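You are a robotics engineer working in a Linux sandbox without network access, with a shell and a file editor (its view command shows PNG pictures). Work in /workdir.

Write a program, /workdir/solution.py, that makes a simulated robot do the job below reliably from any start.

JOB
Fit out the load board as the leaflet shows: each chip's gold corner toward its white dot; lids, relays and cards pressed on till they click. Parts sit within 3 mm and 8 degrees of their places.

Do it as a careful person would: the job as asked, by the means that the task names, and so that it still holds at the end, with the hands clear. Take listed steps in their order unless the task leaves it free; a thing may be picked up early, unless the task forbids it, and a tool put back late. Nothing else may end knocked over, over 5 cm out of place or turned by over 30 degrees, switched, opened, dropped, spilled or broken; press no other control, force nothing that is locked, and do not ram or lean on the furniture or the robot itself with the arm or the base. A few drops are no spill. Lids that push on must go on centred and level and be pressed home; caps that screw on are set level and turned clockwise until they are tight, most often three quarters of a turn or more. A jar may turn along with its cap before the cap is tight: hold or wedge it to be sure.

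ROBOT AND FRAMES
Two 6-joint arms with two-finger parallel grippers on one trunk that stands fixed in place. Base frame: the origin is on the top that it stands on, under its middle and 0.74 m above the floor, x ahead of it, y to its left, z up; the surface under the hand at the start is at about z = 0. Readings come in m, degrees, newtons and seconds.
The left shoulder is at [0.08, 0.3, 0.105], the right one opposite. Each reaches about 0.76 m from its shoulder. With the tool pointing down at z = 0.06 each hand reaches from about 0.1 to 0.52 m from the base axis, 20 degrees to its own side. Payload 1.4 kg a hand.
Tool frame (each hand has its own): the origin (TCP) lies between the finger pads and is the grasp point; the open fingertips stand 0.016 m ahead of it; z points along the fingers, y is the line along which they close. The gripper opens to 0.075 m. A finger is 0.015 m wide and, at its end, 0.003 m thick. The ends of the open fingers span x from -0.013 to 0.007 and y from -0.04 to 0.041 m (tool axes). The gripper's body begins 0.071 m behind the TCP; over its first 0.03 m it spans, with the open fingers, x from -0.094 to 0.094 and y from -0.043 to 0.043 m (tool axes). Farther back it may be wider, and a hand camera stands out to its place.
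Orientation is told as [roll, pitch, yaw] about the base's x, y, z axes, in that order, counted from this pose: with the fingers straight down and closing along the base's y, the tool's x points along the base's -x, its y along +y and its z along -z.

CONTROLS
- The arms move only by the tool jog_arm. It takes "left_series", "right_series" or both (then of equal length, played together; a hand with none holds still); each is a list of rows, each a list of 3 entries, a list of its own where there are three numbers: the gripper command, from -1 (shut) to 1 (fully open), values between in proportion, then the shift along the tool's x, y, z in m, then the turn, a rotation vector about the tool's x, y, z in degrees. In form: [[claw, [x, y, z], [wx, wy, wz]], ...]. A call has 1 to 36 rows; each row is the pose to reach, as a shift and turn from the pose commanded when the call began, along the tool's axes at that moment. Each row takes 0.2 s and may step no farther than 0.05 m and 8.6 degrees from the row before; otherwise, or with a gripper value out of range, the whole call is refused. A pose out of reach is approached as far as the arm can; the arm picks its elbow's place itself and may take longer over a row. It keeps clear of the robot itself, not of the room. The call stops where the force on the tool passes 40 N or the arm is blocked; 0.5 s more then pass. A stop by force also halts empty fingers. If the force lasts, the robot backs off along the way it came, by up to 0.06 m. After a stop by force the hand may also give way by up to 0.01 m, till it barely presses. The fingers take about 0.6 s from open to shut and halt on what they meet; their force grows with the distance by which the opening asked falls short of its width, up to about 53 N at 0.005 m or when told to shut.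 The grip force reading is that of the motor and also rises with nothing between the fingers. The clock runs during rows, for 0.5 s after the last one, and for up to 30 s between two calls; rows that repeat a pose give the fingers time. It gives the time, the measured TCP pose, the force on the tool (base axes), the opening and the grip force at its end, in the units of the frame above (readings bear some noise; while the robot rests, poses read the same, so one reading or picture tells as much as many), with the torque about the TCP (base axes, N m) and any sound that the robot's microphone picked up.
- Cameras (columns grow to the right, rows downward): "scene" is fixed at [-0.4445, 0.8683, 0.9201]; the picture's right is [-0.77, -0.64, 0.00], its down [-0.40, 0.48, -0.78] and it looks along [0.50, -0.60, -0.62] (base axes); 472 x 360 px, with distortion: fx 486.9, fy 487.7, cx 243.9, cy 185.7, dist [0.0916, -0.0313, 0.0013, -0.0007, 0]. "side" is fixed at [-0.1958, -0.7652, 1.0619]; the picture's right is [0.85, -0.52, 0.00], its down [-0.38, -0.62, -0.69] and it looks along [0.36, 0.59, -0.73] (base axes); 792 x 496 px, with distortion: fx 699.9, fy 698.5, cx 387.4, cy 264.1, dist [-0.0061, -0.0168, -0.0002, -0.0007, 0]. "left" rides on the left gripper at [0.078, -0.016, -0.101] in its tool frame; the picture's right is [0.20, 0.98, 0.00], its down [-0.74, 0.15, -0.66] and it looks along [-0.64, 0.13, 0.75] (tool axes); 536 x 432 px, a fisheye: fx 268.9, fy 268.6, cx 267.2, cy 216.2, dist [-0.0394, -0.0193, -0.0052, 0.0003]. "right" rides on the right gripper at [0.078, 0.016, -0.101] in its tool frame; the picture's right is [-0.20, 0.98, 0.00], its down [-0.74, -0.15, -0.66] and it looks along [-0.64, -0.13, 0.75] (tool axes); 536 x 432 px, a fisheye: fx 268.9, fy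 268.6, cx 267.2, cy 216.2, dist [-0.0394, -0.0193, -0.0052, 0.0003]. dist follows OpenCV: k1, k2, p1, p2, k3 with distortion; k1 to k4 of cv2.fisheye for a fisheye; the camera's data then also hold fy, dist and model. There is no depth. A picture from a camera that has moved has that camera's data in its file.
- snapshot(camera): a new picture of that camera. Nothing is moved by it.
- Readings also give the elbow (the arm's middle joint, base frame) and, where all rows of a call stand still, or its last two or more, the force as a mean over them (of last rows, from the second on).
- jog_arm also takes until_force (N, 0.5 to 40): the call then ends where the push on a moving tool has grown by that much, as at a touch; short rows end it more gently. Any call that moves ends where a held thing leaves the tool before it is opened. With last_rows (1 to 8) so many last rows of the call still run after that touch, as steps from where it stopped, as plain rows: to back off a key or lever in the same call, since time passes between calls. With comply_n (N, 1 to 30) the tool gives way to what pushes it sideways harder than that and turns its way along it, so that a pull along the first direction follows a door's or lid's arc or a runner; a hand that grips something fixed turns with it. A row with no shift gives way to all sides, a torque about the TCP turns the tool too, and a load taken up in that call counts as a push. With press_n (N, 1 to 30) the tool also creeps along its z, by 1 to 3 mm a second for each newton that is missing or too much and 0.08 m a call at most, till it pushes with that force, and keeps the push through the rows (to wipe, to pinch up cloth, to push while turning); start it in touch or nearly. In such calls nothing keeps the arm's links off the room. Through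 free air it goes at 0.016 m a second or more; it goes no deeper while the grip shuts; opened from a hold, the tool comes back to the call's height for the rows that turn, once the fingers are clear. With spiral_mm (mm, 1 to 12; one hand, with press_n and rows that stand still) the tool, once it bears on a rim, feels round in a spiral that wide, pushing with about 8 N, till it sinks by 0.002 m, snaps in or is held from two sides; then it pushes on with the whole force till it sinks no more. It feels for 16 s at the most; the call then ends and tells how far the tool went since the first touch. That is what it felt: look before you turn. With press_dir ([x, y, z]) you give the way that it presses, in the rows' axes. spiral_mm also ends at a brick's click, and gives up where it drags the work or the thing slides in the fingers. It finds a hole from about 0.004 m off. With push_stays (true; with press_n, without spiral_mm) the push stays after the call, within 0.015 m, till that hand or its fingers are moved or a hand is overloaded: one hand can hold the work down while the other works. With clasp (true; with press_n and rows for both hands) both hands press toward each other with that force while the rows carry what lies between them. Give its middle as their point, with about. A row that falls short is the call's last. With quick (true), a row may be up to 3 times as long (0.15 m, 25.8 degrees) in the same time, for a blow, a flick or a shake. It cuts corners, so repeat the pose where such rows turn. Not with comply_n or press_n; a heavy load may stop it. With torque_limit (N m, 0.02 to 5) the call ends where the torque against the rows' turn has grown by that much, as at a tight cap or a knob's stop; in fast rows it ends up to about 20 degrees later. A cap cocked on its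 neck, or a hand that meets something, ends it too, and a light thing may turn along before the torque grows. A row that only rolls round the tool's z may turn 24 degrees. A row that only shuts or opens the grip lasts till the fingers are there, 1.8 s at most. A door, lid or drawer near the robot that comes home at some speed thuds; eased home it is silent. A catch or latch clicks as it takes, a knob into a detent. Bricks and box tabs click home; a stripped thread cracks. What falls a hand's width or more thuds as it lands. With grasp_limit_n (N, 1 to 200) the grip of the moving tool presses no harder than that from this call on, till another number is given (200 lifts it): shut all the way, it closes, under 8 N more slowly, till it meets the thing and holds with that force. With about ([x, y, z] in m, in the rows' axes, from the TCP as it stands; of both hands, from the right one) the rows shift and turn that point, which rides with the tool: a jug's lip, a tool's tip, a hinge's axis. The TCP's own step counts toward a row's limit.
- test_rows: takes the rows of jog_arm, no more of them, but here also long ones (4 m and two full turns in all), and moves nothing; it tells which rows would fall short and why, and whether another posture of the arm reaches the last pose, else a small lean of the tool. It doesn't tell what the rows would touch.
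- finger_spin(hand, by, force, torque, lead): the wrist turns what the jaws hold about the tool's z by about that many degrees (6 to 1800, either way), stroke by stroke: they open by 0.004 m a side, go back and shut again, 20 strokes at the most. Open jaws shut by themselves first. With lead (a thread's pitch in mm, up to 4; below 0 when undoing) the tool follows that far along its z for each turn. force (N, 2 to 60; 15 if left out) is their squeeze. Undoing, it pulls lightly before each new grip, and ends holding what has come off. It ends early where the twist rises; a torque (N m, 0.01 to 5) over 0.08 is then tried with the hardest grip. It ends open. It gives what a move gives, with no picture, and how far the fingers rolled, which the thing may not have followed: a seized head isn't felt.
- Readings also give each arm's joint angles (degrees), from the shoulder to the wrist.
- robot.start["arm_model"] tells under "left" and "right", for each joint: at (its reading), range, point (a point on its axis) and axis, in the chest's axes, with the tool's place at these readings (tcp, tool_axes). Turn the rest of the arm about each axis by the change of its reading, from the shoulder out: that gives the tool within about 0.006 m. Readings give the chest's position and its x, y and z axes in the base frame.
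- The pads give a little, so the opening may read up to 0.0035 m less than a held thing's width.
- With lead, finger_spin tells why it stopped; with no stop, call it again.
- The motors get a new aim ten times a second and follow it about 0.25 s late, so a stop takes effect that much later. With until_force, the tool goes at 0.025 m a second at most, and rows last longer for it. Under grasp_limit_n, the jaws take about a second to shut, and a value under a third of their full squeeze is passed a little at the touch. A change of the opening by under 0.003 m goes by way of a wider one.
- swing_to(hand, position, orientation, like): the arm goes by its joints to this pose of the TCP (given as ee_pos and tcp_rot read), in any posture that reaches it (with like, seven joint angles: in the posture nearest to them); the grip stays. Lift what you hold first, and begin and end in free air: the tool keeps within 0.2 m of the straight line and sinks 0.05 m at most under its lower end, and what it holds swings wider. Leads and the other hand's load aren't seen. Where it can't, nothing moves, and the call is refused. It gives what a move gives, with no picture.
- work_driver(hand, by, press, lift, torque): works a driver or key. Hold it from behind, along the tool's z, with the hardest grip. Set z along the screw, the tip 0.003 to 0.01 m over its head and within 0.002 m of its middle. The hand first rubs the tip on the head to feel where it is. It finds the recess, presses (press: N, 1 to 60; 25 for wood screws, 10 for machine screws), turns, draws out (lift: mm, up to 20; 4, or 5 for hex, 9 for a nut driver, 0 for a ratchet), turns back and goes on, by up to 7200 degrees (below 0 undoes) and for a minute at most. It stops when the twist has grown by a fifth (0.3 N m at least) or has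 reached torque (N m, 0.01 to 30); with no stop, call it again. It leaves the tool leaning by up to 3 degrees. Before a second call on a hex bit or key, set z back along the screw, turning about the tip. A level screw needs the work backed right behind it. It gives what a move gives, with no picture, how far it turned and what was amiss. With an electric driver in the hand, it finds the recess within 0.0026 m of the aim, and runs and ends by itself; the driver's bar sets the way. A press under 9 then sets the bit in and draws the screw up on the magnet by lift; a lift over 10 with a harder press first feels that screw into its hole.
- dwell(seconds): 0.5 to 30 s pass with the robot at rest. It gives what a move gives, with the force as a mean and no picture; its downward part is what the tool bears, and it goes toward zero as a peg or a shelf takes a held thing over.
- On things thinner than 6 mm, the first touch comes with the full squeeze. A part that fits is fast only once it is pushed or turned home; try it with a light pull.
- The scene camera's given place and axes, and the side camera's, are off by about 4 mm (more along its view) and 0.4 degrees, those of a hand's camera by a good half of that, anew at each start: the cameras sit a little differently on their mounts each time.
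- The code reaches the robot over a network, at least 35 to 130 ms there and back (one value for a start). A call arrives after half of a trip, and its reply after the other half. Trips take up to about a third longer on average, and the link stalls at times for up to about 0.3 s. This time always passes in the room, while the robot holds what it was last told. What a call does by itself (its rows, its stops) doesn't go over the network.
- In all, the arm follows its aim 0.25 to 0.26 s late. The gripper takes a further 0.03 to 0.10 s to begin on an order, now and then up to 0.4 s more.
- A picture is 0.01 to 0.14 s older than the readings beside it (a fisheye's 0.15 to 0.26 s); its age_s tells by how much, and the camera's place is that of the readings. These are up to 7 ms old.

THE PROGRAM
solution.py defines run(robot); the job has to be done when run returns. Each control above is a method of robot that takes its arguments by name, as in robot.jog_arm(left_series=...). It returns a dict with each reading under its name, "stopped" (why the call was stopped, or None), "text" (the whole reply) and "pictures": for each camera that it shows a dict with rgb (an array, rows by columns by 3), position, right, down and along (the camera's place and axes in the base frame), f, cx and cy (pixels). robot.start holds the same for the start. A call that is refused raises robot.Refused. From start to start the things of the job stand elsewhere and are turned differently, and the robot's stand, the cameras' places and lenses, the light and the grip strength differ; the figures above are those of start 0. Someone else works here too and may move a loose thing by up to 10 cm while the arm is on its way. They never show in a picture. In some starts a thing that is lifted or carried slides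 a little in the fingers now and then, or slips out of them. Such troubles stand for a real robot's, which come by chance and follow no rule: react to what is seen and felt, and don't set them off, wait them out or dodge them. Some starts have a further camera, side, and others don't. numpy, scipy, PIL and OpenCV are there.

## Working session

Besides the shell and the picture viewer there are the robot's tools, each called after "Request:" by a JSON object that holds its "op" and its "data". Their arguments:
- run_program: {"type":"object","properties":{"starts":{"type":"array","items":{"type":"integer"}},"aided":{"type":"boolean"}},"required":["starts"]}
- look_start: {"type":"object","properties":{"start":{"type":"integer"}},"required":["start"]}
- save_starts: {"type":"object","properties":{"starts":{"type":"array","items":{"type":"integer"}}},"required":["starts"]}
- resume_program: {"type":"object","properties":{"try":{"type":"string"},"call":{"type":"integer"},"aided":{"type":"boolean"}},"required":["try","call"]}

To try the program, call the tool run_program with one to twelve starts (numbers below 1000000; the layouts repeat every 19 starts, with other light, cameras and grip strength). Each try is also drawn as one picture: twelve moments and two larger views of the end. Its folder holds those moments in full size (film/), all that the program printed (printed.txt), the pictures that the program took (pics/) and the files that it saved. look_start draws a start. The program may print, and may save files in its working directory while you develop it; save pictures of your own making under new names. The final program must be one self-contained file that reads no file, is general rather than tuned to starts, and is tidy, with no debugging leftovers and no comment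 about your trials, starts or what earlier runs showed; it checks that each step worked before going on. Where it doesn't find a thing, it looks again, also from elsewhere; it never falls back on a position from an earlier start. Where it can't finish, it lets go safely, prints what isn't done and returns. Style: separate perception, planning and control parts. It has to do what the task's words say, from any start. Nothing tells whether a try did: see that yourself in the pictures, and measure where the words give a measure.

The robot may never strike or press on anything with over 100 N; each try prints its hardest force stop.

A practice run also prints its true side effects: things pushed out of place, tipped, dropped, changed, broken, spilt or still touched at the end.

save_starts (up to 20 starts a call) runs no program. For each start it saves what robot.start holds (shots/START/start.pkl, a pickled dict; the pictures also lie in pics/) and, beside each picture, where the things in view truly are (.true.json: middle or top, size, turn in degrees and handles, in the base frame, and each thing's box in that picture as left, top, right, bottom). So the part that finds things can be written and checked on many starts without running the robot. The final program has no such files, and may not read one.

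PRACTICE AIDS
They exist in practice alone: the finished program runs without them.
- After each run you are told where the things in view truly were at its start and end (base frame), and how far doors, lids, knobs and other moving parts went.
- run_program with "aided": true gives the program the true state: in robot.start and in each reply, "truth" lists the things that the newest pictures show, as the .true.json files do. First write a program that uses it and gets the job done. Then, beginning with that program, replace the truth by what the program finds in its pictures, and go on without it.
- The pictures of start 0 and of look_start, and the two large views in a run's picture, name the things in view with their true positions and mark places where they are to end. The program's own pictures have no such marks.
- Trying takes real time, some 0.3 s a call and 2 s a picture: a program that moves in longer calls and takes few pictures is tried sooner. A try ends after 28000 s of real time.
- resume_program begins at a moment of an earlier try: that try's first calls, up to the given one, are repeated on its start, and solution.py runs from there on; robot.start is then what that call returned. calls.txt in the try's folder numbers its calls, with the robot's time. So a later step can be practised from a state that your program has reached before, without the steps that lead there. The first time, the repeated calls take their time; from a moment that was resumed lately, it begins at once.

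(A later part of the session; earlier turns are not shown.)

```bash
cd /workdir; cat src/g_finder.py; cat src/d_view.py
```

```text
from f_search import *


# ======================================================================================================================
# Perception: finding the board, the tray and the parts
# ======================================================================================================================

MAP_STEP = 4
MAP_CELLS = lattice(np.arange(-80, 760, MAP_STEP), np.arange(-800, 1000, MAP_STEP), [0]).reshape(210, 450, 3)
SIGHT = 560.0
GOOD_MATCH, FAIR_MATCH, POOR_MATCH = 1.75, 1.5, 1.25

BOARD_HOPS = [from_twist(sign * step * TWIST_UNITS) for step in np.diag([4, 4, 7, 2.5, 4, 1.8]) for sign in (-1, 1)]

Match = namedtuple("Match", "quality pose")
NO_MATCH = Match(0.0, None)


def fit_fingers(views, mount):
    """Fits the open fingers in several pictures of one hand, with the tool at the origin."""
    fixed = [copy.copy(view) for view in views]
    for view in fixed:
        view.locate(np.eye(4), mount)
        view.zones &= 1
    return refine(fixed, FINGERS, np.eye(4), Prior(np.eye(4), mount, (3, 3, 4, 0.2, 0.2, 0.2)),
                  reaches=(14, 9, 6, 4, 2.5, 2))


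def colour_map(views, colour, height):
    """How much the table's cells show a colour at a height, over all pictures."""
    total, weights = np.zeros(MAP_CELLS.shape[:2]), np.zeros(MAP_CELLS.shape[:2])
    for view in views:
        distances = norm(MAP_CELLS - view.eye)
        near = distances < SIGHT
        pixels = view.project(MAP_CELLS[near] + (0, 0, height))
        weight = (view.zone_at(pixels) == 0) * (SIGHT / distances[near]) ** 2
        total[near] += weight * likeness(view, colour, lookup(view.rgb, pixels))
        weights[near] += weight
    return total / np.maximum(weights, 1)


def blob_spots(colours, size_x, size_y, count, allowed=True):
    """The spots where a patch of about this size stands out most from what is round it."""
    inner, outer = (tuple(int(factor * size / MAP_STEP) | 1 for size in (size_y, size_x)) for factor in (1, 2))
    response = cv2.GaussianBlur(cv2.blur(colours, inner) - 0.8 * cv2.blur(colours, outer), (0, 0), 1) * allowed
    peaks = np.argwhere((response == cv2.dilate(response, np.ones(inner[::-1], np.uint8))) & (response > 0.1))
    peaks = peaks[np.argsort(-response[tuple(peaks.T)])[:count]]
    return MAP_CELLS[tuple(peaks.T)]


def best_views(views, point, radius, count):
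    """The pictures that show most of a spot from nearest by."""
    spots = point + flat_offsets(radius, radius / 2)
    ranked = sorted(((view.shows(spots).mean() ** 2 / norm(point - view.eye) ** 2, index)
                     for index, view in enumerate(views)), reverse=True)
    return [views[index] for worth, index in ranked[:count] if worth > max(0.15 * ranked[0][0], 0.25 / SIGHT ** 2)]


def board_outline(grow):
    corners = np.array([(-1, -1), (1, -1), (1, 1), (-1, 1), (-1, -1)]) * (BOARD_SIZE / 2 + grow)
    return np.vstack([np.linspace((*start, 0), (*end, 0), 14, endpoint=False) for start, end in zip(corners, corners[1:])])


def spot_board(view, guess, covariance):
    """Draws twists of the board from a covariance, and narrows them down to one that lays it on the picture's green."""
    green, generator = likeness(view, "green", view.rgb), np.random.default_rng(0)
    stiffness, mean = np.linalg.inv(covariance), np.zeros(6)
    covariance = 2 * covariance
    for margin in (18, 15, 12, 9, 7, 5, 4, 3, 3):
        twists = generator.multivariate_normal(mean, covariance, 700)
        points = np.stack([board_outline(-margin), board_outline(margin)])
        turned = np.einsum("nij,skj->snki", Rotation.from_rotvec(twists[:, 3:]).as_matrix(), points)
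        pixels = view.project(apply(guess, turned + twists[:, None, :3]))
        blurred = cv2.GaussianBlur(green, (0, 0), 0.5 * margin / view.pixel_size(guess[:3, 3]))
        within, without = lookup(blurred, pixels)
        scores = np.where((view.zone_at(pixels) == 0).all(0), within - without, 0.3).mean(1)
        best = twists[np.argsort(0.002 * np.sum(twists @ stiffness * twists, 1) - scores)[:35]]
        mean, covariance = best.mean(0), 1.5 * np.cov(best.T) + 0.05 * covariance
    return guess @ from_twist(mean)


def sight_board(view, guess, covariance, others=()):
    """Fits the board in one picture, in which it appears off by a twist of that covariance; None unless it fits well."""
    prior = Prior(guess, guess, 3 + 3 * np.sqrt(np.diag(covariance)) / TWIST_UNITS)

    def fitted(place):
        return refine([view], BOARD, place, prior, others, reaches=(5, 3.5, 2.5, 2))

    def best(*fits):
        return max(fits, key=lambda fit: fit.support)

    fit = fitted(guess)
    if fit.support < 0.84:
        fit = best(fit, fitted(spot_board(view, guess, covariance)))
    for hop in BOARD_HOPS * 2:
        if fit.support < 0.84:
            fit = best(fit, fitted(fit.pose @ hop))
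    return fit if fit.support > 0.72 and fit.count > 120 else None


def borrowed_edges(view, shape, place, others):
    """Which of a shape's edge points lie, in the picture, on an edge of one of the other things."""
    pixels, normals = image_normals(view, place, *visible_edges(view, shape, place, others)[:2])
    borrowed, size = np.zeros(len(pixels), bool), view.pixel_size(place[:3, 3])
    middle = view.project(apply(place, shape.middle()))
    for other, other_place in others:
        near = norm(view.project(apply(other_place, other.points)) - middle) < (shape.radius() + 8) / size
        near[near] = in_sight(view, other, other_place, other.points[near])
        their_pixels, their_normals = image_normals(view, other_place, other.points[near], other.tangents[near])
        gaps = pixels[:, None] - their_pixels
        borrowed |= ((abs(np.sum(gaps * their_normals, 2)) < 0.5 + 1.8 / size) & (norm(gaps) < 1 + 3.5 / size)
                     & (abs(normals @ their_normals.T) > 0.95)).any(1)
    return borrowed


def judge(views, shape, colour, place, spread, others=(), seated=False):
    """Refines a rough pose, which may be off by about the spread in the world's axes, and rates the result."""
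    prior = Prior(place, pose(position=apply(place, shape.middle())), spread)
    quality, place = rate(views, shape, colour, refine(views, shape, place, prior, others), others)
    if quality > POOR_MATCH and not seated:
        borrowed = np.concatenate([borrowed_edges(view, shape, place, others) for view in views])
        quality -= 1.6 * max(0, borrowed.mean() - 0.15)
    return Match(quality, place)


def rate(views, shape, colour, fit, others=(), held=False):
    score = search(views, shape, colour, [fit.pose], np.zeros((1, 3)), others, held)[0][0]
    return Match((score + fit.support) * min(1, fit.count / 40), fit.pose)


def better(*matches):
    return max(matches, key=lambda match: match.quality, default=NO_MATCH)


def find_tray(views, board):
    """The tray lies near the board; its pockets tell its front from its back."""
    near_board = norm(MAP_CELLS - board[:3, 3]) < 420
    best = NO_MATCH
    for spot in blob_spots(colour_map(views, "grey", TRAY_TOP), 170, 150, 3, near_board):
        seen_in = best_views(views, spot, 80, 3)
        if seen_in:
            places = [pose(position=spot) @ turn_z(heading) for heading in range(-45, 46, 3)]
            rough = search(seen_in, TRAY, "grey", places, flat_offsets(36, 3), blur=2.0)[0][1]
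            best = better(best, *[judge(seen_in, TRAY, "grey", rough @ turn_z(heading), (5, 5, 1, 0.4, 0.4, 3))
                                  for heading in (0, 180)])
    return best


def lying_poses(kind, lies, spot, floor):
    """The poses in which a part may lie at a spot, coarsely."""
    for lie in lies:
        upright = abs(lie[2, 2]) > 0.99
        headings = [0] if upright and kind.symmetry == ROUND else range(0, 360 // kind.symmetry if upright else 360, 12)
        for heading in headings:
            yield resting(kind, turn_z(heading) @ lie, spot[0], spot[1], floor)


def nearby_poses(kind, place, turns, leans=(0,), rises=(0,)):
    middle = apply(place, kind.shape.middle())
    return [shift(z=rise) @ turned_about(place, middle, turn_z(turn) @ turn_x(roll) @ turn_y(lean))
            for turn, roll, lean, rise in lattice(turns, leans, leans, rises)]


def track(kind, views, place, reach, others=()):
    """Finds a part again near where it was."""
    turns = (0,) if kind.symmetry == ROUND else (-8, -4, 0, 4, 8)
    rough = search(views, kind.shape, kind.colour, nearby_poses(kind, place, turns), flat_offsets(reach, reach / 6), others)
    flat = max(abs(place[2, :3] @ lie[2, :3]) for lie in kind.lies) > cos(2.5)
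    spread = (4, 4, 1, 0.7, 0.7, 4) if flat else (4, 4, 2, 4, 4, 4)
    return judge(views, kind.shape, kind.colour, rough[0][1], spread, others)


def find_at(kind, views, spot, floor, others=(), thorough=False):
    """The likeliest pose of a part near a spot; a thorough search also tries the rarer ways to lie."""
    views = best_views(views, spot + (0, 0, floor + 10), kind.shape.radius(), 3)
    if not views:
        return NO_MATCH
    lies = kind.lies if thorough else kind.lies[:3 if "relay" in kind.name else 1]
    rough = search(views, kind.shape, kind.colour, list(lying_poses(kind, lies, spot, floor)), flat_offsets(14, 2),
                   others, blur=1.8, keep=5 if thorough else 3)
    return better(*[track(kind, views, place, 3, others) for score, place in rough if score > max(0.4, 0.8 * rough[0][0])])


def find_leaning(kind, views, match, others=()):
    """Tries whether a part that fits badly when flat is propped up on something."""
    views = best_views(views, apply(match.pose, kind.shape.middle()), kind.shape.radius(), 3)
    for lean, rises, reach in ((16, (3, 9), 12), (6, (-2, 2), 5)):
        if views and match.quality < GOOD_MATCH + 0.4:
            places = nearby_poses(kind, match.pose, (-lean * 0.7, 0, lean * 0.7), (-lean, 0, lean), rises)
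            rough = search(views, kind.shape, kind.colour, places, flat_offsets(reach, reach / 5), others,
                           blur=1.3 + lean / 20, keep=5)
            best = better(*[judge(views, kind.shape, kind.colour, place, (5, 5, 4, 8, 8, 8), others) for _, place in rough])
            match = best if best.quality > match.quality + 0.05 else match
    return match


def gold_corner_turned(views, place):
    """A chip's pose, turned by the quarter turns that put its gold corner where the pictures show it."""
    patch = lattice((-11, -9, -7), (7, 9, 11), [5])
    options = [place @ turn_z(turn) for turn in (0, 90, 180, 270)]
    return max(options, key=lambda option: sum(
        np.mean(likeness(view, "gold", lookup(view.rgb, view.project(apply(option, patch)))) * view.shows(apply(option, patch)))
        for view in views))


def look_closely(kind, view, place, others):
    """A part's pose in a picture taken from close by, given roughly where it lies."""
    match = track(kind, [view], place, 12, others)
    if kind is CHIP:
        match = match._replace(pose=gold_corner_turned([view], match.pose))
    match = judge([view], kind.shape, kind.colour, match.pose, (3, 3, 2.5, 1.2, 1.2, 3), others)
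    if match.quality < GOOD_MATCH:
        floor = max(0.0, apply(place, kind.shape.vertices())[:, 2].min())
        spot = apply(place, kind.shape.middle()) * (1, 1, 0)
        for other in [find_at(kind, [view], spot, height, others, True) for height in {0.0, floor * (floor > 6)}]:
            match = other if other.quality > match.quality + 0.1 else match
    return find_leaning(kind, [view], match, others) if 0.8 < match.quality < GOOD_MATCH else match


def locate_board(view, place, others):
    """The board's pose in a picture taken from close by, or None."""
    prior = Prior(place, place, (4, 4, 4, 1.5, 1.5, 1.5))
    fit = refine([view], BOARD, place, prior, others, reaches=(7, 4, 2.5, 2))
    for hop in BOARD_HOPS:
        if fit.support < 0.75:
            fit = max(fit, refine([view], BOARD, place @ hop, prior, others, reaches=(7, 4, 2.5, 2)),
                      key=lambda fit: fit.support)
    log('  board fit', fit.support, fit.count)  #D
    return fit.pose if fit.support > 0.6 and fit.count > 80 else None


def in_place(kind, place, seat):
    """Whether a part's pose is that of a seat."""
    tilt = np.degrees(np.arccos(np.clip(place[2, :3] @ seat[2, :3], -1, 1)))
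    turn = tilt if kind.symmetry == ROUND else min(angle_between(place, seat @ twin) for twin in twins(kind))
    return norm(place[:3, 3] - seat[:3, 3]) < 2.5 and turn < 6


def sits_in_seat(step, view, board, seated):
    """Whether a picture shows a part in its seat, the right way round; seated holds the steps done before."""
    kind = step.kind

    def things(place, steps):
        return [(other.kind.shape, place @ other.seat) for other in steps]

    seen = locate_board(view, board, things(board, seated + [step]))
    board = board if seen is None else seen
    seat, others = board @ step.seat, [(BOARD, board)] + things(board, seated)
    match = judge([view], kind.shape, kind.colour, seat, (2, 2, 2.5, 2.5, 2.5, 3), others, seated=True)
    place = gold_corner_turned([view], match.pose) if kind is CHIP else match.pose
    log(' SEAT', step.name, match.quality, tw(invert(seat) @ place))  #D
    show('done ' + kind.name, view, (kind.shape, match.pose, others, False))  #D
    return match.quality > GOOD_MATCH and in_place(kind, place, seat)


def coverage(kind, view, places):
    """How much of a held part's colour each of its poses accounts for, as a share of the most that any of them does."""
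    pads = apply(view.tool, PAD_MIDDLE)
    across = unit(np.cross(view.tool[:3, 1], pads - view.eye))
    points = pads + flat_offsets(kind.shape.radius() + 24, 1.2)[:, :2] @ (across, view.tool[:3, 1])
    points = points[view.shows(points)]
    votes = 2 * likeness(view, kind.colour, lookup(view.rgb, view.project(points))) - 1
    sums = np.array([votes @ kind.shape.blocks(apply(back, view.eye), apply(back, points), np.inf, 0.0)
                     for back in map(invert, places)])
    return sums / max(sums.max(), 100)


def locate_held(kind, view, place, others, swung=False):
    """Fits a part in the fingers: where it was, unless it fits clearly better slid or turned, or is known to have swung."""
    pads = view.tool @ pose(position=PAD_MIDDLE)

    def fitted(guess):
        fit = refine([view], kind.shape, guess, Prior(guess, pads, (1.5, 0.3, 1.5, 0.4, 0.8, 0.4)), others, held=True)
        return rate([view], kind.shape, kind.colour, fit, others, held=True)

    def ranked(matches, costs=0.0):
        worths = coverage(kind, view, [match.pose for match in matches]) + [match.quality for match in matches] - costs
        return [matches[index] for index in np.argsort(-worths)]

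    def searched(middle, tilts, reach):
        places = [pads @ turn_y(tilt) @ invert(pads) @ middle for tilt in tilts]
        slides = lattice(np.arange(-reach, reach + 0.1), [0], np.arange(-0.6 * reach, reach + 1.1)) @ pads[:3, :3].T
        found = search([view], kind.shape, kind.colour, places, slides, others, held=True, keep=len(places))
        return [fitted(match.pose) for match in ranked([Match(*pair) for pair in found])[:7]]

    def surprise(before, after):
        slide = apply(after @ invert(before), pads[:3, 3]) - pads[:3, 3]
        return 0.12 + 0.03 * norm(slide[:2]) + 0.01 * abs(slide[2]) + 0.015 * angle_between(before, after)

    match = fitted(place)
    if swung:
        return ranked([match] + searched(place, range(-126, 127, 3), 7))[0]
    if match.quality < GOOD_MATCH + 0.3:
        moved = searched(match.pose, range(-24, 25, 3), 9) + [fitted(shift(z=-drop) @ match.pose) for drop in (2, 4, 7)]
        return ranked([match] + moved, np.array([0] + [surprise(match.pose, other.pose) for other in moved]))[0]
    return match


def find_again(kind, views, place, others):
    """Looks for a part about where it was last, though perhaps askew."""
    views = best_views(views, apply(place, kind.shape.middle()), kind.shape.radius(), 3)
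    if not views:
        return NO_MATCH
    match = find_leaning(kind, views, track(kind, views, place, 6, others), others)
    return match._replace(pose=gold_corner_turned(views, match.pose)) if kind is CHIP else match


def find_on_tray(kind, views, tray, others=()):
    """Looks for parts in their own places on the tray."""
    matches = []
    for home in kind.homes:
        seen_in = best_views(views, apply(tray @ home, kind.shape.middle()), kind.shape.radius(), 3)
        if seen_in:
            places = [tray @ shift(z=rise) @ home for rise in ((0,) if kind is CHIP else (-2, 0, 2))]
            score, place = search(seen_in, kind.shape, kind.colour, places, flat_offsets(3, 1), others)[0]
            if score > 0.35:
                matches.append(judge(seen_in, kind.shape, kind.colour, place, (2, 2, 1.5, 1.5, 1.5, 3), others))
    return matches


def inside(shape, place, points, margin=0.0):
    """Which points lie over or under the shape."""
    local = apply(invert(place), points)[..., :2]
    return (abs(local - shape.middle()[:2]) < np.ptp(shape.vertices(), axis=0)[:2] / 2 + margin).all(-1)


def distinct(kind, matches, others):
    """The matches from the best on, without those where a better one or a known part of that build is."""
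    chosen, taken = [], [apply(place, shape.middle()) for shape, place in others if shape is kind.shape]
    for match in sorted(matches, key=lambda match: -match.quality):
        if match.pose is not None:
            middle = apply(match.pose, kind.shape.middle())
            if all(norm(middle - other) > 0.75 * kind.shape.radius() for other in taken):
                chosen.append(match)
                taken.append(middle)
    return chosen


def find_parts(kind, views, board, tray, area, count, others=(), thorough=False, last_place=None):
    """The best matches for loose parts of a kind in an area, at most count of them and none where a known one is."""
    matches = find_on_tray(kind, views, tray, others) if tray is not None else []
    matches += [find_again(kind, views, last_place, others)] if last_place is not None else []
    fixtures = [(BOARD, board, BOARD_TOP)] + [(TRAY, tray, TRAY_TOP)] * (tray is not None)
    height = apply(resting(kind, kind.lies[0], 0, 0), kind.shape.vertices())[:, 2].max() * 0.8
    size, colour = 1.15 * kind.shape.radius(), kind.colour.split(" or ")[0]
    on_table = ~np.any([inside(shape, place, MAP_CELLS, -4) for shape, place, _ in fixtures], 0)
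    spots = [(spot, 0.0) for spot in blob_spots(colour_map(views, colour, height) * on_table, size, size,
                                                count + (14 if thorough else 6), area)]
    for shape, place, top in fixtures * thorough:
        spots += [(spot, top) for spot in blob_spots(colour_map(views, colour, top + height), size, size, 5,
                                                     inside(shape, place, MAP_CELLS))]
    for spot, floor in spots:
        if sum(match.quality > GOOD_MATCH for match in distinct(kind, matches, others)) >= count:
            break
        match = find_at(kind, views, spot, floor, others, thorough)
        propped = any(inside(shape, place, spot, kind.shape.radius()) for shape, place, _ in fixtures)
        if match.quality > 0.8 and propped and (thorough or "card" in kind.name):
            match = find_leaning(kind, views, match, others)
        matches.append(match)
    return distinct(kind, matches, others)[:count]
from c_kit import *


# ======================================================================================================================
# Perception: pictures and the poses of known shapes in them
# ======================================================================================================================

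GRIPPER_ROW = 305
IMAGE_CIRCLE = 256

Fit = namedtuple("Fit", "pose information support count")
Prior = namedtuple("Prior", "pose frame spread")
Edges = namedtuple("Edges", "points pixels normals offsets strengths apart")


def lookup(image, pixels, interpolation=cv2.INTER_LINEAR):
    """The image's values at an array of pixels of any shape."""
    count = pixels.size // 2
    flat = np.zeros((count // 1024 + 1) * 1024 * 2, np.float32)
    flat[:2 * count] = pixels.ravel()
    values = cv2.remap(image, flat.reshape(-1, 1024, 2), None, interpolation)
    return values.reshape(-1, *image.shape[2:])[:count].reshape(*pixels.shape[:-1], *image.shape[2:])


class View:
    """A hand camera's picture, with the arm's state at the time."""

    def __init__(self, picture, hand, joints, swing_side, opening):
        self.rgb = np.ascontiguousarray(picture["rgb"])
        self.focal, self.centre = np.array([picture["f"], picture["fy"]]), np.array([picture["cx"], picture["cy"]])
        self.distortion = picture["dist"]
        self.hand, self.joints, self.swing_side, self.opening = hand, joints, swing_side, opening
        self.tool = self.camera = self.to_camera = self.zones = self.table_colour = None

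    def locate(self, tool, mount):
        """Sets where the picture was taken from, and marks what the gripper covers."""
        self.tool, self.camera = tool, tool @ mount
        self.to_camera = invert(self.camera)
        self.zones = np.ones(self.rgb.shape[:2], np.uint8)
        cv2.circle(self.zones, tuple(self.centre.round().astype(int)), IMAGE_CIRCLE, 0, -1)
        self.zones[:3] = self.zones[GRIPPER_ROW:] = 1
        for side, mark in ((-1, 2), (1, 4)):
            finger = np.zeros_like(self.zones)
            for piece in FINGER_PIECES:
                pixels = self.project(apply(tool, finger_points(piece, side, self.opening)))
                cv2.fillConvexPoly(finger, cv2.convexHull(pixels.round().astype(np.int32)), mark)
            self.zones |= cv2.dilate(finger, np.ones((7, 7), np.uint8))

    @property
    def eye(self):
        return self.camera[:3, 3]

    def project(self, points):
        local = apply(self.to_camera, points)
        aside = np.hypot(local[..., 0], local[..., 1]) + 1e-9
        angle = np.minimum(np.arctan2(aside, local[..., 2]), 1.3)
        square, (k1, k2, k3, k4) = angle * angle, self.distortion
        scale = angle * (1 + square * (k1 + square * (k2 + square * (k3 + square * k4)))) / aside
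        return local[..., :2] * scale[..., None] * self.focal + self.centre

    def pixel_size(self, points):
        return norm(points - self.eye) / self.focal[0]

    def zone_at(self, pixels):
        columns = np.clip(pixels[..., 0].round().astype(int), 0, self.zones.shape[1] - 1)
        return self.zones[np.clip(pixels[..., 1].round().astype(int), 0, self.zones.shape[0] - 1), columns]

    def shows(self, points, held=False):
        """Which points the gripper leaves in sight; of a held thing, the fingers hide little."""
        zone = self.zone_at(self.project(points))
        if not held:
            return zone == 0
        local, eye = apply(invert(self.tool), points), apply(invert(self.tool), self.eye)
        hidden = zone & 1 > 0
        for side, mark in ((-1, 2), (1, 4)):
            behind = (side * local[:, 1] > self.opening / 2 - 1.5) | (side * eye[1] > self.opening / 2 - 1)
            hidden |= (zone & mark > 0) & (local[:, 0] < 9) & behind
        return ~hidden


def in_sight(view, shape, place, points, others=(), held=False):
    """Which points, given in the shape's frame, neither the gripper nor the shape itself nor other things hide."""
    world = apply(place, points)
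    shown = view.shows(world, held)
    shown[shown] = ~shape.blocks(apply(invert(place), view.eye), points[shown])
    for other, other_place in others:
        back = invert(other_place)
        shown[shown] = ~other.blocks(apply(back, view.eye), apply(back, world[shown]), 0.985, 0.6)
    return shown


def visible_edges(view, shape, place, others=(), held=False):
    """The shape's edge points in sight: points and tangents in its own frame, and which are drawn lines."""
    eye = apply(invert(place), view.eye)
    points, tangents, drawn = shape.edges(eye)
    keep = in_sight(view, shape, place, points, others, held) & (norm(np.cross(tangents, unit(points - eye))) > 0.3)
    return points[keep], tangents[keep], drawn[keep]


def image_normals(view, place, points, tangents):
    pixels = view.project(apply(place, points))
    along = unit(view.project(apply(place, points + 0.1 * tangents)) - pixels)
    return pixels, np.c_[-along[:, 1], along[:, 0]]


def stand_apart(points, tangents, pixels, normals, least=2.8):
    """Which edge points have no other edge running close beside them in the picture."""
    pairs = cKDTree(pixels).query_pairs(least + 1.5, output_type="ndarray")
    first, second = np.vstack([pairs, pairs[:, ::-1]]).T
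    close = ((abs(np.sum((pixels[second] - pixels[first]) * normals[first], 1)) < least)
             & (abs(np.sum(normals[first] * normals[second], 1)) > 0.6)
             & (norm(np.cross(points[second] - points[first], tangents[first])) > 1))
    return ~np.isin(np.arange(len(points)), first[close])


def find_edges(view, place, samples, reach):
    """Searches across each edge point for the three clearest steps in the picture."""
    points, tangents, drawn = samples
    pixels, normals = image_normals(view, place, points, tangents)
    steps = np.arange(-reach - 3, reach + 3.01, 0.5)
    across = pixels[:, None] + normals[:, None] * steps[:, None]
    along = normals[:, None, ::-1] * (1, -1)
    profiles = lookup(view.rgb, np.stack([across - along, across, across + along]), cv2.INTER_CUBIC).mean(0)
    response = norm(gaussian_filter1d(profiles, 1.6, axis=1, order=1)) * 2 / np.sqrt(3)
    if drawn.any():
        grey = profiles[drawn].mean(2)
        response[drawn] = np.maximum(0, gaussian_filter1d(grey, 2, axis=1) - gaussian_filter1d(grey, 4, axis=1))
    before, here, after = response[:, 5:-7], response[:, 6:-6], response[:, 7:-5]
    offsets = steps[6:-6] + 0.25 * (before - after) / np.minimum(before - 2 * here + after, -1e-9)
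    strengths = np.where((here > before) & (here >= after) & (here > 1.2), here, 0)
    best = np.argsort(-strengths, 1)[:, :3]
    strengths, offsets = np.take_along_axis(strengths, best, 1), np.take_along_axis(offsets, best, 1)
    offsets[strengths <= 0.2 * strengths[:, :1]] = 99
    return Edges(points, pixels, normals, offsets, strengths, stand_apart(points, tangents, pixels, normals))


def edge_jacobian(view, place, points, normals):
    """How far each edge point moves across its edge for a twist of the shape."""
    moved = view.project(apply(place, points + np.vstack([np.zeros(3), 0.01 * np.eye(3)])[:, None]))
    gradient = np.sum((moved[1:] - moved[0]) * normals, 2).T / 0.01
    return np.c_[gradient, np.cross(points, gradient)]


def prior_terms(prior, place):
    """The prior's weighted residual and its derivative by a twist of the shape."""
    weights = 1 / (np.asarray(prior.spread) * TWIST_UNITS)
    into = invert(prior.frame) @ place
    return weights * to_twist(into @ invert(prior.pose) @ prior.frame), weights[:, None] * adjoint(into)


def refine(views, shape, place, prior, others=(), held=False, reaches=(4, 2.5, 2)):
    """Fits a shape's edges to those in the pictures, starting near its pose."""
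    fit = Fit(place, np.zeros((6, 6)), 0.0, 0)
    for reach in reaches:
        samples = [(view, visible_edges(view, shape, place, others, held)) for view in views]
        found = [(view, find_edges(view, place, seen, reach)) for view, seen in samples if len(seen[0]) > 3]
        if not found:
            break
        jacobian = np.vstack([edge_jacobian(view, place, edges.points, edges.normals) for view, edges in found])
        edges = Edges(*map(np.concatenate, zip(*[edges for _, edges in found])))
        prior_residual, prior_jacobian = prior_terms(prior, place)
        twist, rows = np.zeros(6), np.arange(len(jacobian))
        for scale in reach * np.array([0.7, 0.55, 0.45, 0.35, 0.3, 0.25]):
            nearest = abs(edges.offsets - (jacobian @ twist)[:, None]).argmin(1)
            offsets, strengths = edges.offsets[rows, nearest], edges.strengths[rows, nearest]
            residual = offsets - jacobian @ twist
            weights = 2 * strengths ** 2 / (strengths ** 2 + 9) / (1 + (residual / scale) ** 2) ** 2
            weights *= np.where(edges.apart, 1, 0.15) * (offsets < 50)
            information = jacobian.T @ (jacobian * weights[:, None])
            twist = np.linalg.solve(information + prior_jacobian.T @ prior_jacobian,
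                                    jacobian.T @ (weights * np.minimum(offsets, 50)) - prior_jacobian.T @ prior_residual)
        place = place @ from_twist(twist)
        support = np.average(np.exp(-(residual / 0.9) ** 2), weights=np.where(edges.apart, 1, 0.3))
        fit = Fit(place, information, support, len(rows))
    return fit
```

```bash
cd /workdir; cat src/k_arm.py; cat src/f_search.py
```

```text
from j_touches import *


# ======================================================================================================================
# Control: one arm
# ======================================================================================================================

JOINT_STIFFNESS = np.array([80, 80, 80, 10, 10, 10]) * 1000 * np.radians(1) ** 2
JOINT_FRICTION = np.array([0.2, 0.5, 0.38, 0.22, 0.32, 0.34])
JOINT_PLAY = np.array([0.1, 0, 0, 0, 0, 0])


class Stopped(Exception):
    """A move ended early."""


def read_tool(reply, hand):
    rotation = Rotation.from_euler("xyz", reply[hand + "_tcp_rot"], degrees=True).as_matrix() @ TOOL_DOWN
    return pose(rotation, 1000 * np.array(reply[hand + "_ee_pos"]))


def read_mount(reply, hand):
    picture = reply["pictures"][hand]
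    axes = Rotation.from_matrix(np.array([picture["right"], picture["down"], picture["along"]]).T).as_matrix()
    return invert(read_tool(reply, hand)) @ pose(axes, 1000 * np.array(picture["position"]))


class Lag:
    """By how much each joint trails its command, either way. What is learnt of it holds only close by."""

    def __init__(self):
        self.extra = {1: np.zeros(6), -1: np.zeros(6)}

    def expected(self, directions, moves):
        extra = np.where(directions > 0, self.extra[1], self.extra[-1])
        return JOINT_FRICTION * directions + extra * np.exp(-abs(moves) / 2)

    def learn(self, lags, directions, moves):
        for way, extra in self.extra.items():
            extra *= np.exp(-abs(moves) / 2)
            extra += 0.7 * (directions == way) * (np.clip(lags - way * JOINT_FRICTION, -0.6, 0.6) - extra)


class Arm:
    """Moves one arm to true poses, making up for its errors and its friction."""

    def __init__(self, robot, hand, calibration):
        self.robot, self.hand, self.calibration = robot, hand, calibration
        self.reply, self.lag = robot.start, Lag()
        self.readings = inverse_kinematics(hand, read_tool(robot.start, hand))
        self.command, self.swing_side = None, 0.0
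        self.opening_asked, self.table_colour, self.sounds = FULL_OPENING, TABLE_RGB, ""

    @property
    def tool(self):
        return self.calibration.tool(self.hand, self.readings, self.swing_side)

    @property
    def joints(self):
        """The readings, with the first joint's play taken out."""
        return self.readings - JOINT_PLAY * self.swing_side

    @property
    def opening(self):
        return 1000 * self.reply[self.hand + "_width"]

    def _take(self, reply):
        readings = inverse_kinematics(self.hand, read_tool(reply, self.hand))
        self.swing_side = np.clip(self.swing_side + (readings[0] - self.readings[0]) / JOINT_PLAY[0], -1, 1)
        self.reply, self.readings = reply, readings
        self.sounds += reply["text"]

    def rest(self):
        """Commands the pose that the arm has, so that the command is known and the arm pushes on nothing."""
        tool = forward_kinematics(self.hand, self.readings)
        orientation = Rotation.from_matrix(tool[:3, :3] @ TOOL_DOWN).as_euler("xyz", degrees=True)
        self.command = self.readings.copy()
        self._take(self.robot.swing_to(hand=self.hand, position=(tool[:3, 3] / 1000).tolist(),
                                       orientation=orientation.tolist()))

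    def send(self, commands, **options):
        """Plays joint commands as rows."""
        if self.command is None:
            self.rest()
        commands = [posture for pair in zip([self.command] + commands, commands)
                    for posture in postures_between(self.hand, pair, 46, 8.2)]
        claw = float(np.clip(2 * self.opening_asked / FULL_OPENING - 1, -1, 1))
        for first in range(0, len(commands), 36):
            back = invert(forward_kinematics(self.hand, self.command))
            twists = [to_twist(back @ forward_kinematics(self.hand, joints)) for joints in commands[first:first + 36]]
            rows = [[claw, (twist[:3] / 1000).tolist(), np.degrees(twist[3:]).tolist()] for twist in twists]
            try:
                self._take(self.robot.jog_arm(**{self.hand + "_series": rows}, **options))
            except self.robot.Refused as refusal:
                raise Stopped(f"a move was refused: {refusal}") from refusal
            self.command = commands[first:first + 36][-1]
            if self.reply["stopped"] or "out of reach" in self.reply["text"]:
                self.command = None
                raise Stopped(self.reply["stopped"] or "out of reach")

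    def follow(self, way, free=True, **options):
        """Takes the joints through a list of postures, leading each by the lag to be expected."""
        if self.command is None:
            self.rest()
        start, previous, command = self.readings, self.joints, self.command
        commands, directions = [], np.zeros(6)
        for joints in way:
            moving = abs(joints - previous) > 0.04
            directions = np.where(moving, np.sign(joints - previous), directions)
            previous = np.where(moving, joints, previous)
            ahead = joints + JOINT_PLAY * directions + self.lag.expected(directions, joints - start)
            command = np.where(directions != 0, ahead, np.clip(command, joints - JOINT_FRICTION, joints + JOINT_FRICTION))
            commands.append(command)
        self.send(commands + [command], **options)
        self.lag.learn(self.command - self.readings, directions * free, self.readings - start)

    def straight(self, *tools, step=12.0, **options):
        """Moves the tool in straight lines through true poses."""
        way = []
        for start, end in zip((self.tool, *tools), tools):
            count = int(max(norm(end[:3, 3] - start[:3, 3]) / step, angle_between(start, end) / 5)) + 1
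            way += [self.calibration.joints(self.hand, blend(start, end, share)) for share in np.linspace(0, 1, count + 1)[1:]]
        self.follow([np.clip(joints, JOINT_LOW - 1, JOINT_HIGH + 1) for joints in way], **options)

    def settle(self, tool, tolerance, tries=2):
        """Corrects what is left of an error after a move."""
        for _ in range(tries):
            if norm(self.tool[:3, 3] - tool[:3, 3]) > tolerance:
                self.straight(tool)

    def deflection(self, point, force):
        """By how much the command has to lead the soft joints for them to push with a force at a point."""
        return np.r_[force, np.cross(point, force)] @ joint_twists(self.hand, self.readings) / JOINT_STIFFNESS

    def push(self, point, force):
        """Pushes with this much more force at a point."""
        self.send([self.command + share * self.deflection(point, force) for share in (0.5, 1, 1)])

    def relax(self):
        """Takes the command back to where the arm is."""
        self.follow([self.joints], free=False)

    def feel_round(self, direction, force, width):
        """Presses on in a direction and feels for a hole in a spiral."""
        try:
            self.send([self.command] * 2, press_n=force, spiral_mm=width, press_dir=(direction @ self.tool[:3, :3]).tolist())
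        except Stopped:
            pass
        self.rest()

    def set_opening(self, opening, **options):
        self.opening_asked = opening
        if self.command is None:
            self.rest()
        self.send([self.command] * 2, **options)

    def look(self):
        picture = self.robot.snapshot(camera=self.hand)["pictures"][self.hand]
        view = self.calibration.locate(View(picture, self.hand, self.readings, self.swing_side, self.opening))
        colour = table_colour(view)
        view.table_colour = self.table_colour = self.table_colour if colour is None else colour
        return view
from e_calibration import *


# ======================================================================================================================
# Perception: colours, and the search for a shape of a given colour
# ======================================================================================================================

TABLE_RGB = np.array([100.0, 126.0, 155.0])

# Ranges of log(B / R), log(G * G / (R * B)) and brightness, in a picture balanced so that the table shows as above.
COLOURS = {
    "table": ((0.31, 0.66), (-0.14, 0.20), (0.42, 1.6)),
    "green": ((-0.10, 0.95), (0.22, 3.0), (0.2, 1.6)),
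    "tan": ((-0.64, -0.06), (-0.18, 0.38), (0.5, 2.0)),
    "blue": ((0.70, 3.0), (-0.55, 0.12), (0.3, 2.0)),
    "black": ((-0.25, 0.38), (-0.35, 0.22), (-1.0, 0.55)),
    "white": ((-0.18, 0.27), (-0.22, 0.14), (0.5, 3.0)),
    "grey": ((0.02, 0.31), (-0.22, 0.10), (0.42, 1.3)),
    "orange": ((-3.0, -0.62), (-0.48, 0.42), (0.3, 3.0)),
    "yellow": ((-3.0, -0.45), (0.42, 3.0), (0.4, 3.0)),
    "gold": ((-3.0, -0.35), (-0.55, 3.0), (0.5, 3.0)),
    "brass": ((-3.0, -0.35), (-0.55, 3.0), (0.2, 3.0)),
    "red": ((-3.0, -0.25), (-3.0, -0.45), (0.2, 3.0)),
}
COLOUR_SOFTNESS = (0.10, 0.12, 0.12)
PLUG_COLOUR = "black or brass"


def table_colour(view):
    """The colour that the table has in this picture, or None if too little of it shows."""
    spots = lattice(np.arange(-450, 451, 15), np.arange(-450, 451, 15), [0]) + (*view.eye[:2], 0)
    colours = lookup(view.rgb, view.project(spots[view.shows(spots)])) + 4.0
    blueness = np.log(colours[:, 2] / colours[:, 0])
    bluish = (blueness > 0.22) & (blueness < 0.8) & (colours[:, 2] > 1.05 * colours[:, 1]) & (colours[:, 2] > 70)
    return np.median(colours[bluish], 0) if bluish.sum() > 60 else None


def likeness(view, colour, rgb):
    """How well pixels of the view go with a named colour, from 0 to 1."""
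    balanced = (rgb + np.float32(4)) * (TABLE_RGB / view.table_colour).astype(np.float32)
    red, green, blue = np.moveaxis(np.log(balanced), -1, 0)
    measures = (blue - red, 2 * green - red - blue, balanced.max(-1) / np.float32(TABLE_RGB.max()))
    return np.max([np.prod([np.clip(np.minimum(measure - low, high - measure) / softness + 0.5, 0, 1)
                            for measure, (low, high), softness in zip(measures, COLOURS[name], COLOUR_SOFTNESS)], 0)
                   for name in colour.split(" or ")], 0)


def evidence(view, colours, middle, radius, blur):
    """The likenesses to colours and the gradient tensor in a window round a point, and the window's corner."""
    half = int(1.15 * radius / view.pixel_size(middle)) + 10
    corner = np.clip(view.project(middle).astype(int) - half, 0, np.array(view.rgb.shape[1::-1]) - 8)
    window = view.rgb[corner[1]:corner[1] + 2 * half, corner[0]:corner[0] + 2 * half]
    smooth = cv2.GaussianBlur(window.astype(np.float32), (0, 0), 0.6 * blur)
    across, down = cv2.Sobel(smooth, -1, 1, 0) / 8, cv2.Sobel(smooth, -1, 0, 1) / 8
    tensor = np.dstack([(across * across).mean(2), (across * down).mean(2), (down * down).mean(2)])
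    return [cv2.GaussianBlur(likeness(view, colour, smooth), (0, 0), 0.5 * blur) for colour in colours], tensor, corner


def outline_pairs(view, shape, place, points, tangents, gap):
    """For the edge points on a shape's outline, points a gap inside and outside of it."""
    eye = apply(invert(place), view.eye)
    aside = unit(np.cross(tangents, points - eye)) * gap
    ahead, behind = (shape.blocks(eye, points + side * aside, np.inf, 0.0) for side in (1, -1))
    inward = aside * np.where(ahead, 1, -1)[:, None]
    return np.stack([points + inward, points - inward], 1)[ahead != behind]


def match_scores(view, shape, colour, places, offsets, others=(), held=False, blur=1.3):
    """How well the shape fits the picture at each place, moved by each offset, and how much of it is in sight."""
    middle = apply(places[0], shape.middle())
    moves = (view.project(middle + offsets) - view.project(middle))[:, None]
    colours = [colour] + [PLUG_COLOUR] * bool(len(shape.plug))
    likes, tensor, corner = evidence(view, colours, middle, shape.radius() + norm(offsets).max() + 6, blur)
    likes.append(np.clip(cv2.GaussianBlur(np.sqrt(tensor[..., 0] + tensor[..., 2]), (0, 0), 1.5) / 3, 0, 1))
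    scores, counts = np.zeros((len(places), len(offsets))), np.zeros(len(places))
    for index, place in enumerate(places):
        points, tangents, _ = visible_edges(view, shape, place, others, held)
        points, tangents = points[::1 + len(points) // 130], tangents[::1 + len(points) // 130]
        body = points[:, 2] > (PLUG_LENGTH - 0.1 if len(shape.plug) else -1)
        pairs = outline_pairs(view, shape, place, points[body], tangents[body], 1.4 * blur * view.pixel_size(middle))
        if len(points) < 12 or len(pairs) < 6:
            continue
        if len(shape.inlays):
            shown = in_sight(view, shape, place, shape.inlays.reshape(-1, 3), others, held).reshape(-1, 2).all(1)
            pairs = np.concatenate([pairs, shape.inlays[shown]])
        inside, outside = (lookup(likes[0], view.project(apply(place, pairs[:, side])) - corner + moves) for side in (0, 1))
        pixels, normals = image_normals(view, place, points, tangents)
        xx, xy, yy = np.moveaxis(lookup(tensor, pixels - corner + moves), -1, 0)
        across = np.maximum(0, xx * normals[:, 0] ** 2 + 2 * xy * normals.prod(1) + yy * normals[:, 1] ** 2)
        across, along = np.sqrt(across), np.sqrt(np.maximum(0, xx + yy - across))
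        sharpness = (np.maximum(0, across - along) / (across + 2)).mean(1)
        scores[index], counts[index] = inside.mean(1) - 0.7 * outside.mean(1) + sharpness, len(points)
        if len(shape.plug):
            plug = view.project(apply(place, shape.plug[in_sight(view, shape, place, shape.plug, others, held)]))
            votes = lookup(likes[1], plug - corner + moves) * lookup(likes[2], plug - corner + moves) - 0.3
            scores[index] += 0.6 * votes.sum(1) / max(len(plug), 10)
    return scores, counts


def search(views, shape, colour, places, offsets, others=(), held=False, blur=1.3, keep=1):
    """The best few of the places, each moved by its best offset, as pairs of score and pose."""
    scores, counts = zip(*[match_scores(view, shape, colour, places, offsets, others, held, blur) for view in views])
    shares = np.minimum(np.array(counts), 40)[..., None]
    scores = (np.array(scores) * shares).sum(0) / np.maximum(shares.sum(0), 20)
    return [(scores[index].max(), pose(position=offsets[scores[index].argmax()]) @ places[index])
            for index in np.argsort(-scores.max(1))[:keep]]


def flat_offsets(reach, step):
    offsets = lattice(np.arange(-reach, reach + 0.01, step), np.arange(-reach, reach + 0.01, step), [0])
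    return offsets[norm(offsets) <= 1.1 * reach]


def turned_about(place, point, turn):
    """The pose turned, in the world's axes, about a point."""
    return pose(position=point) @ turn @ pose(position=-np.asarray(point)) @ place
```

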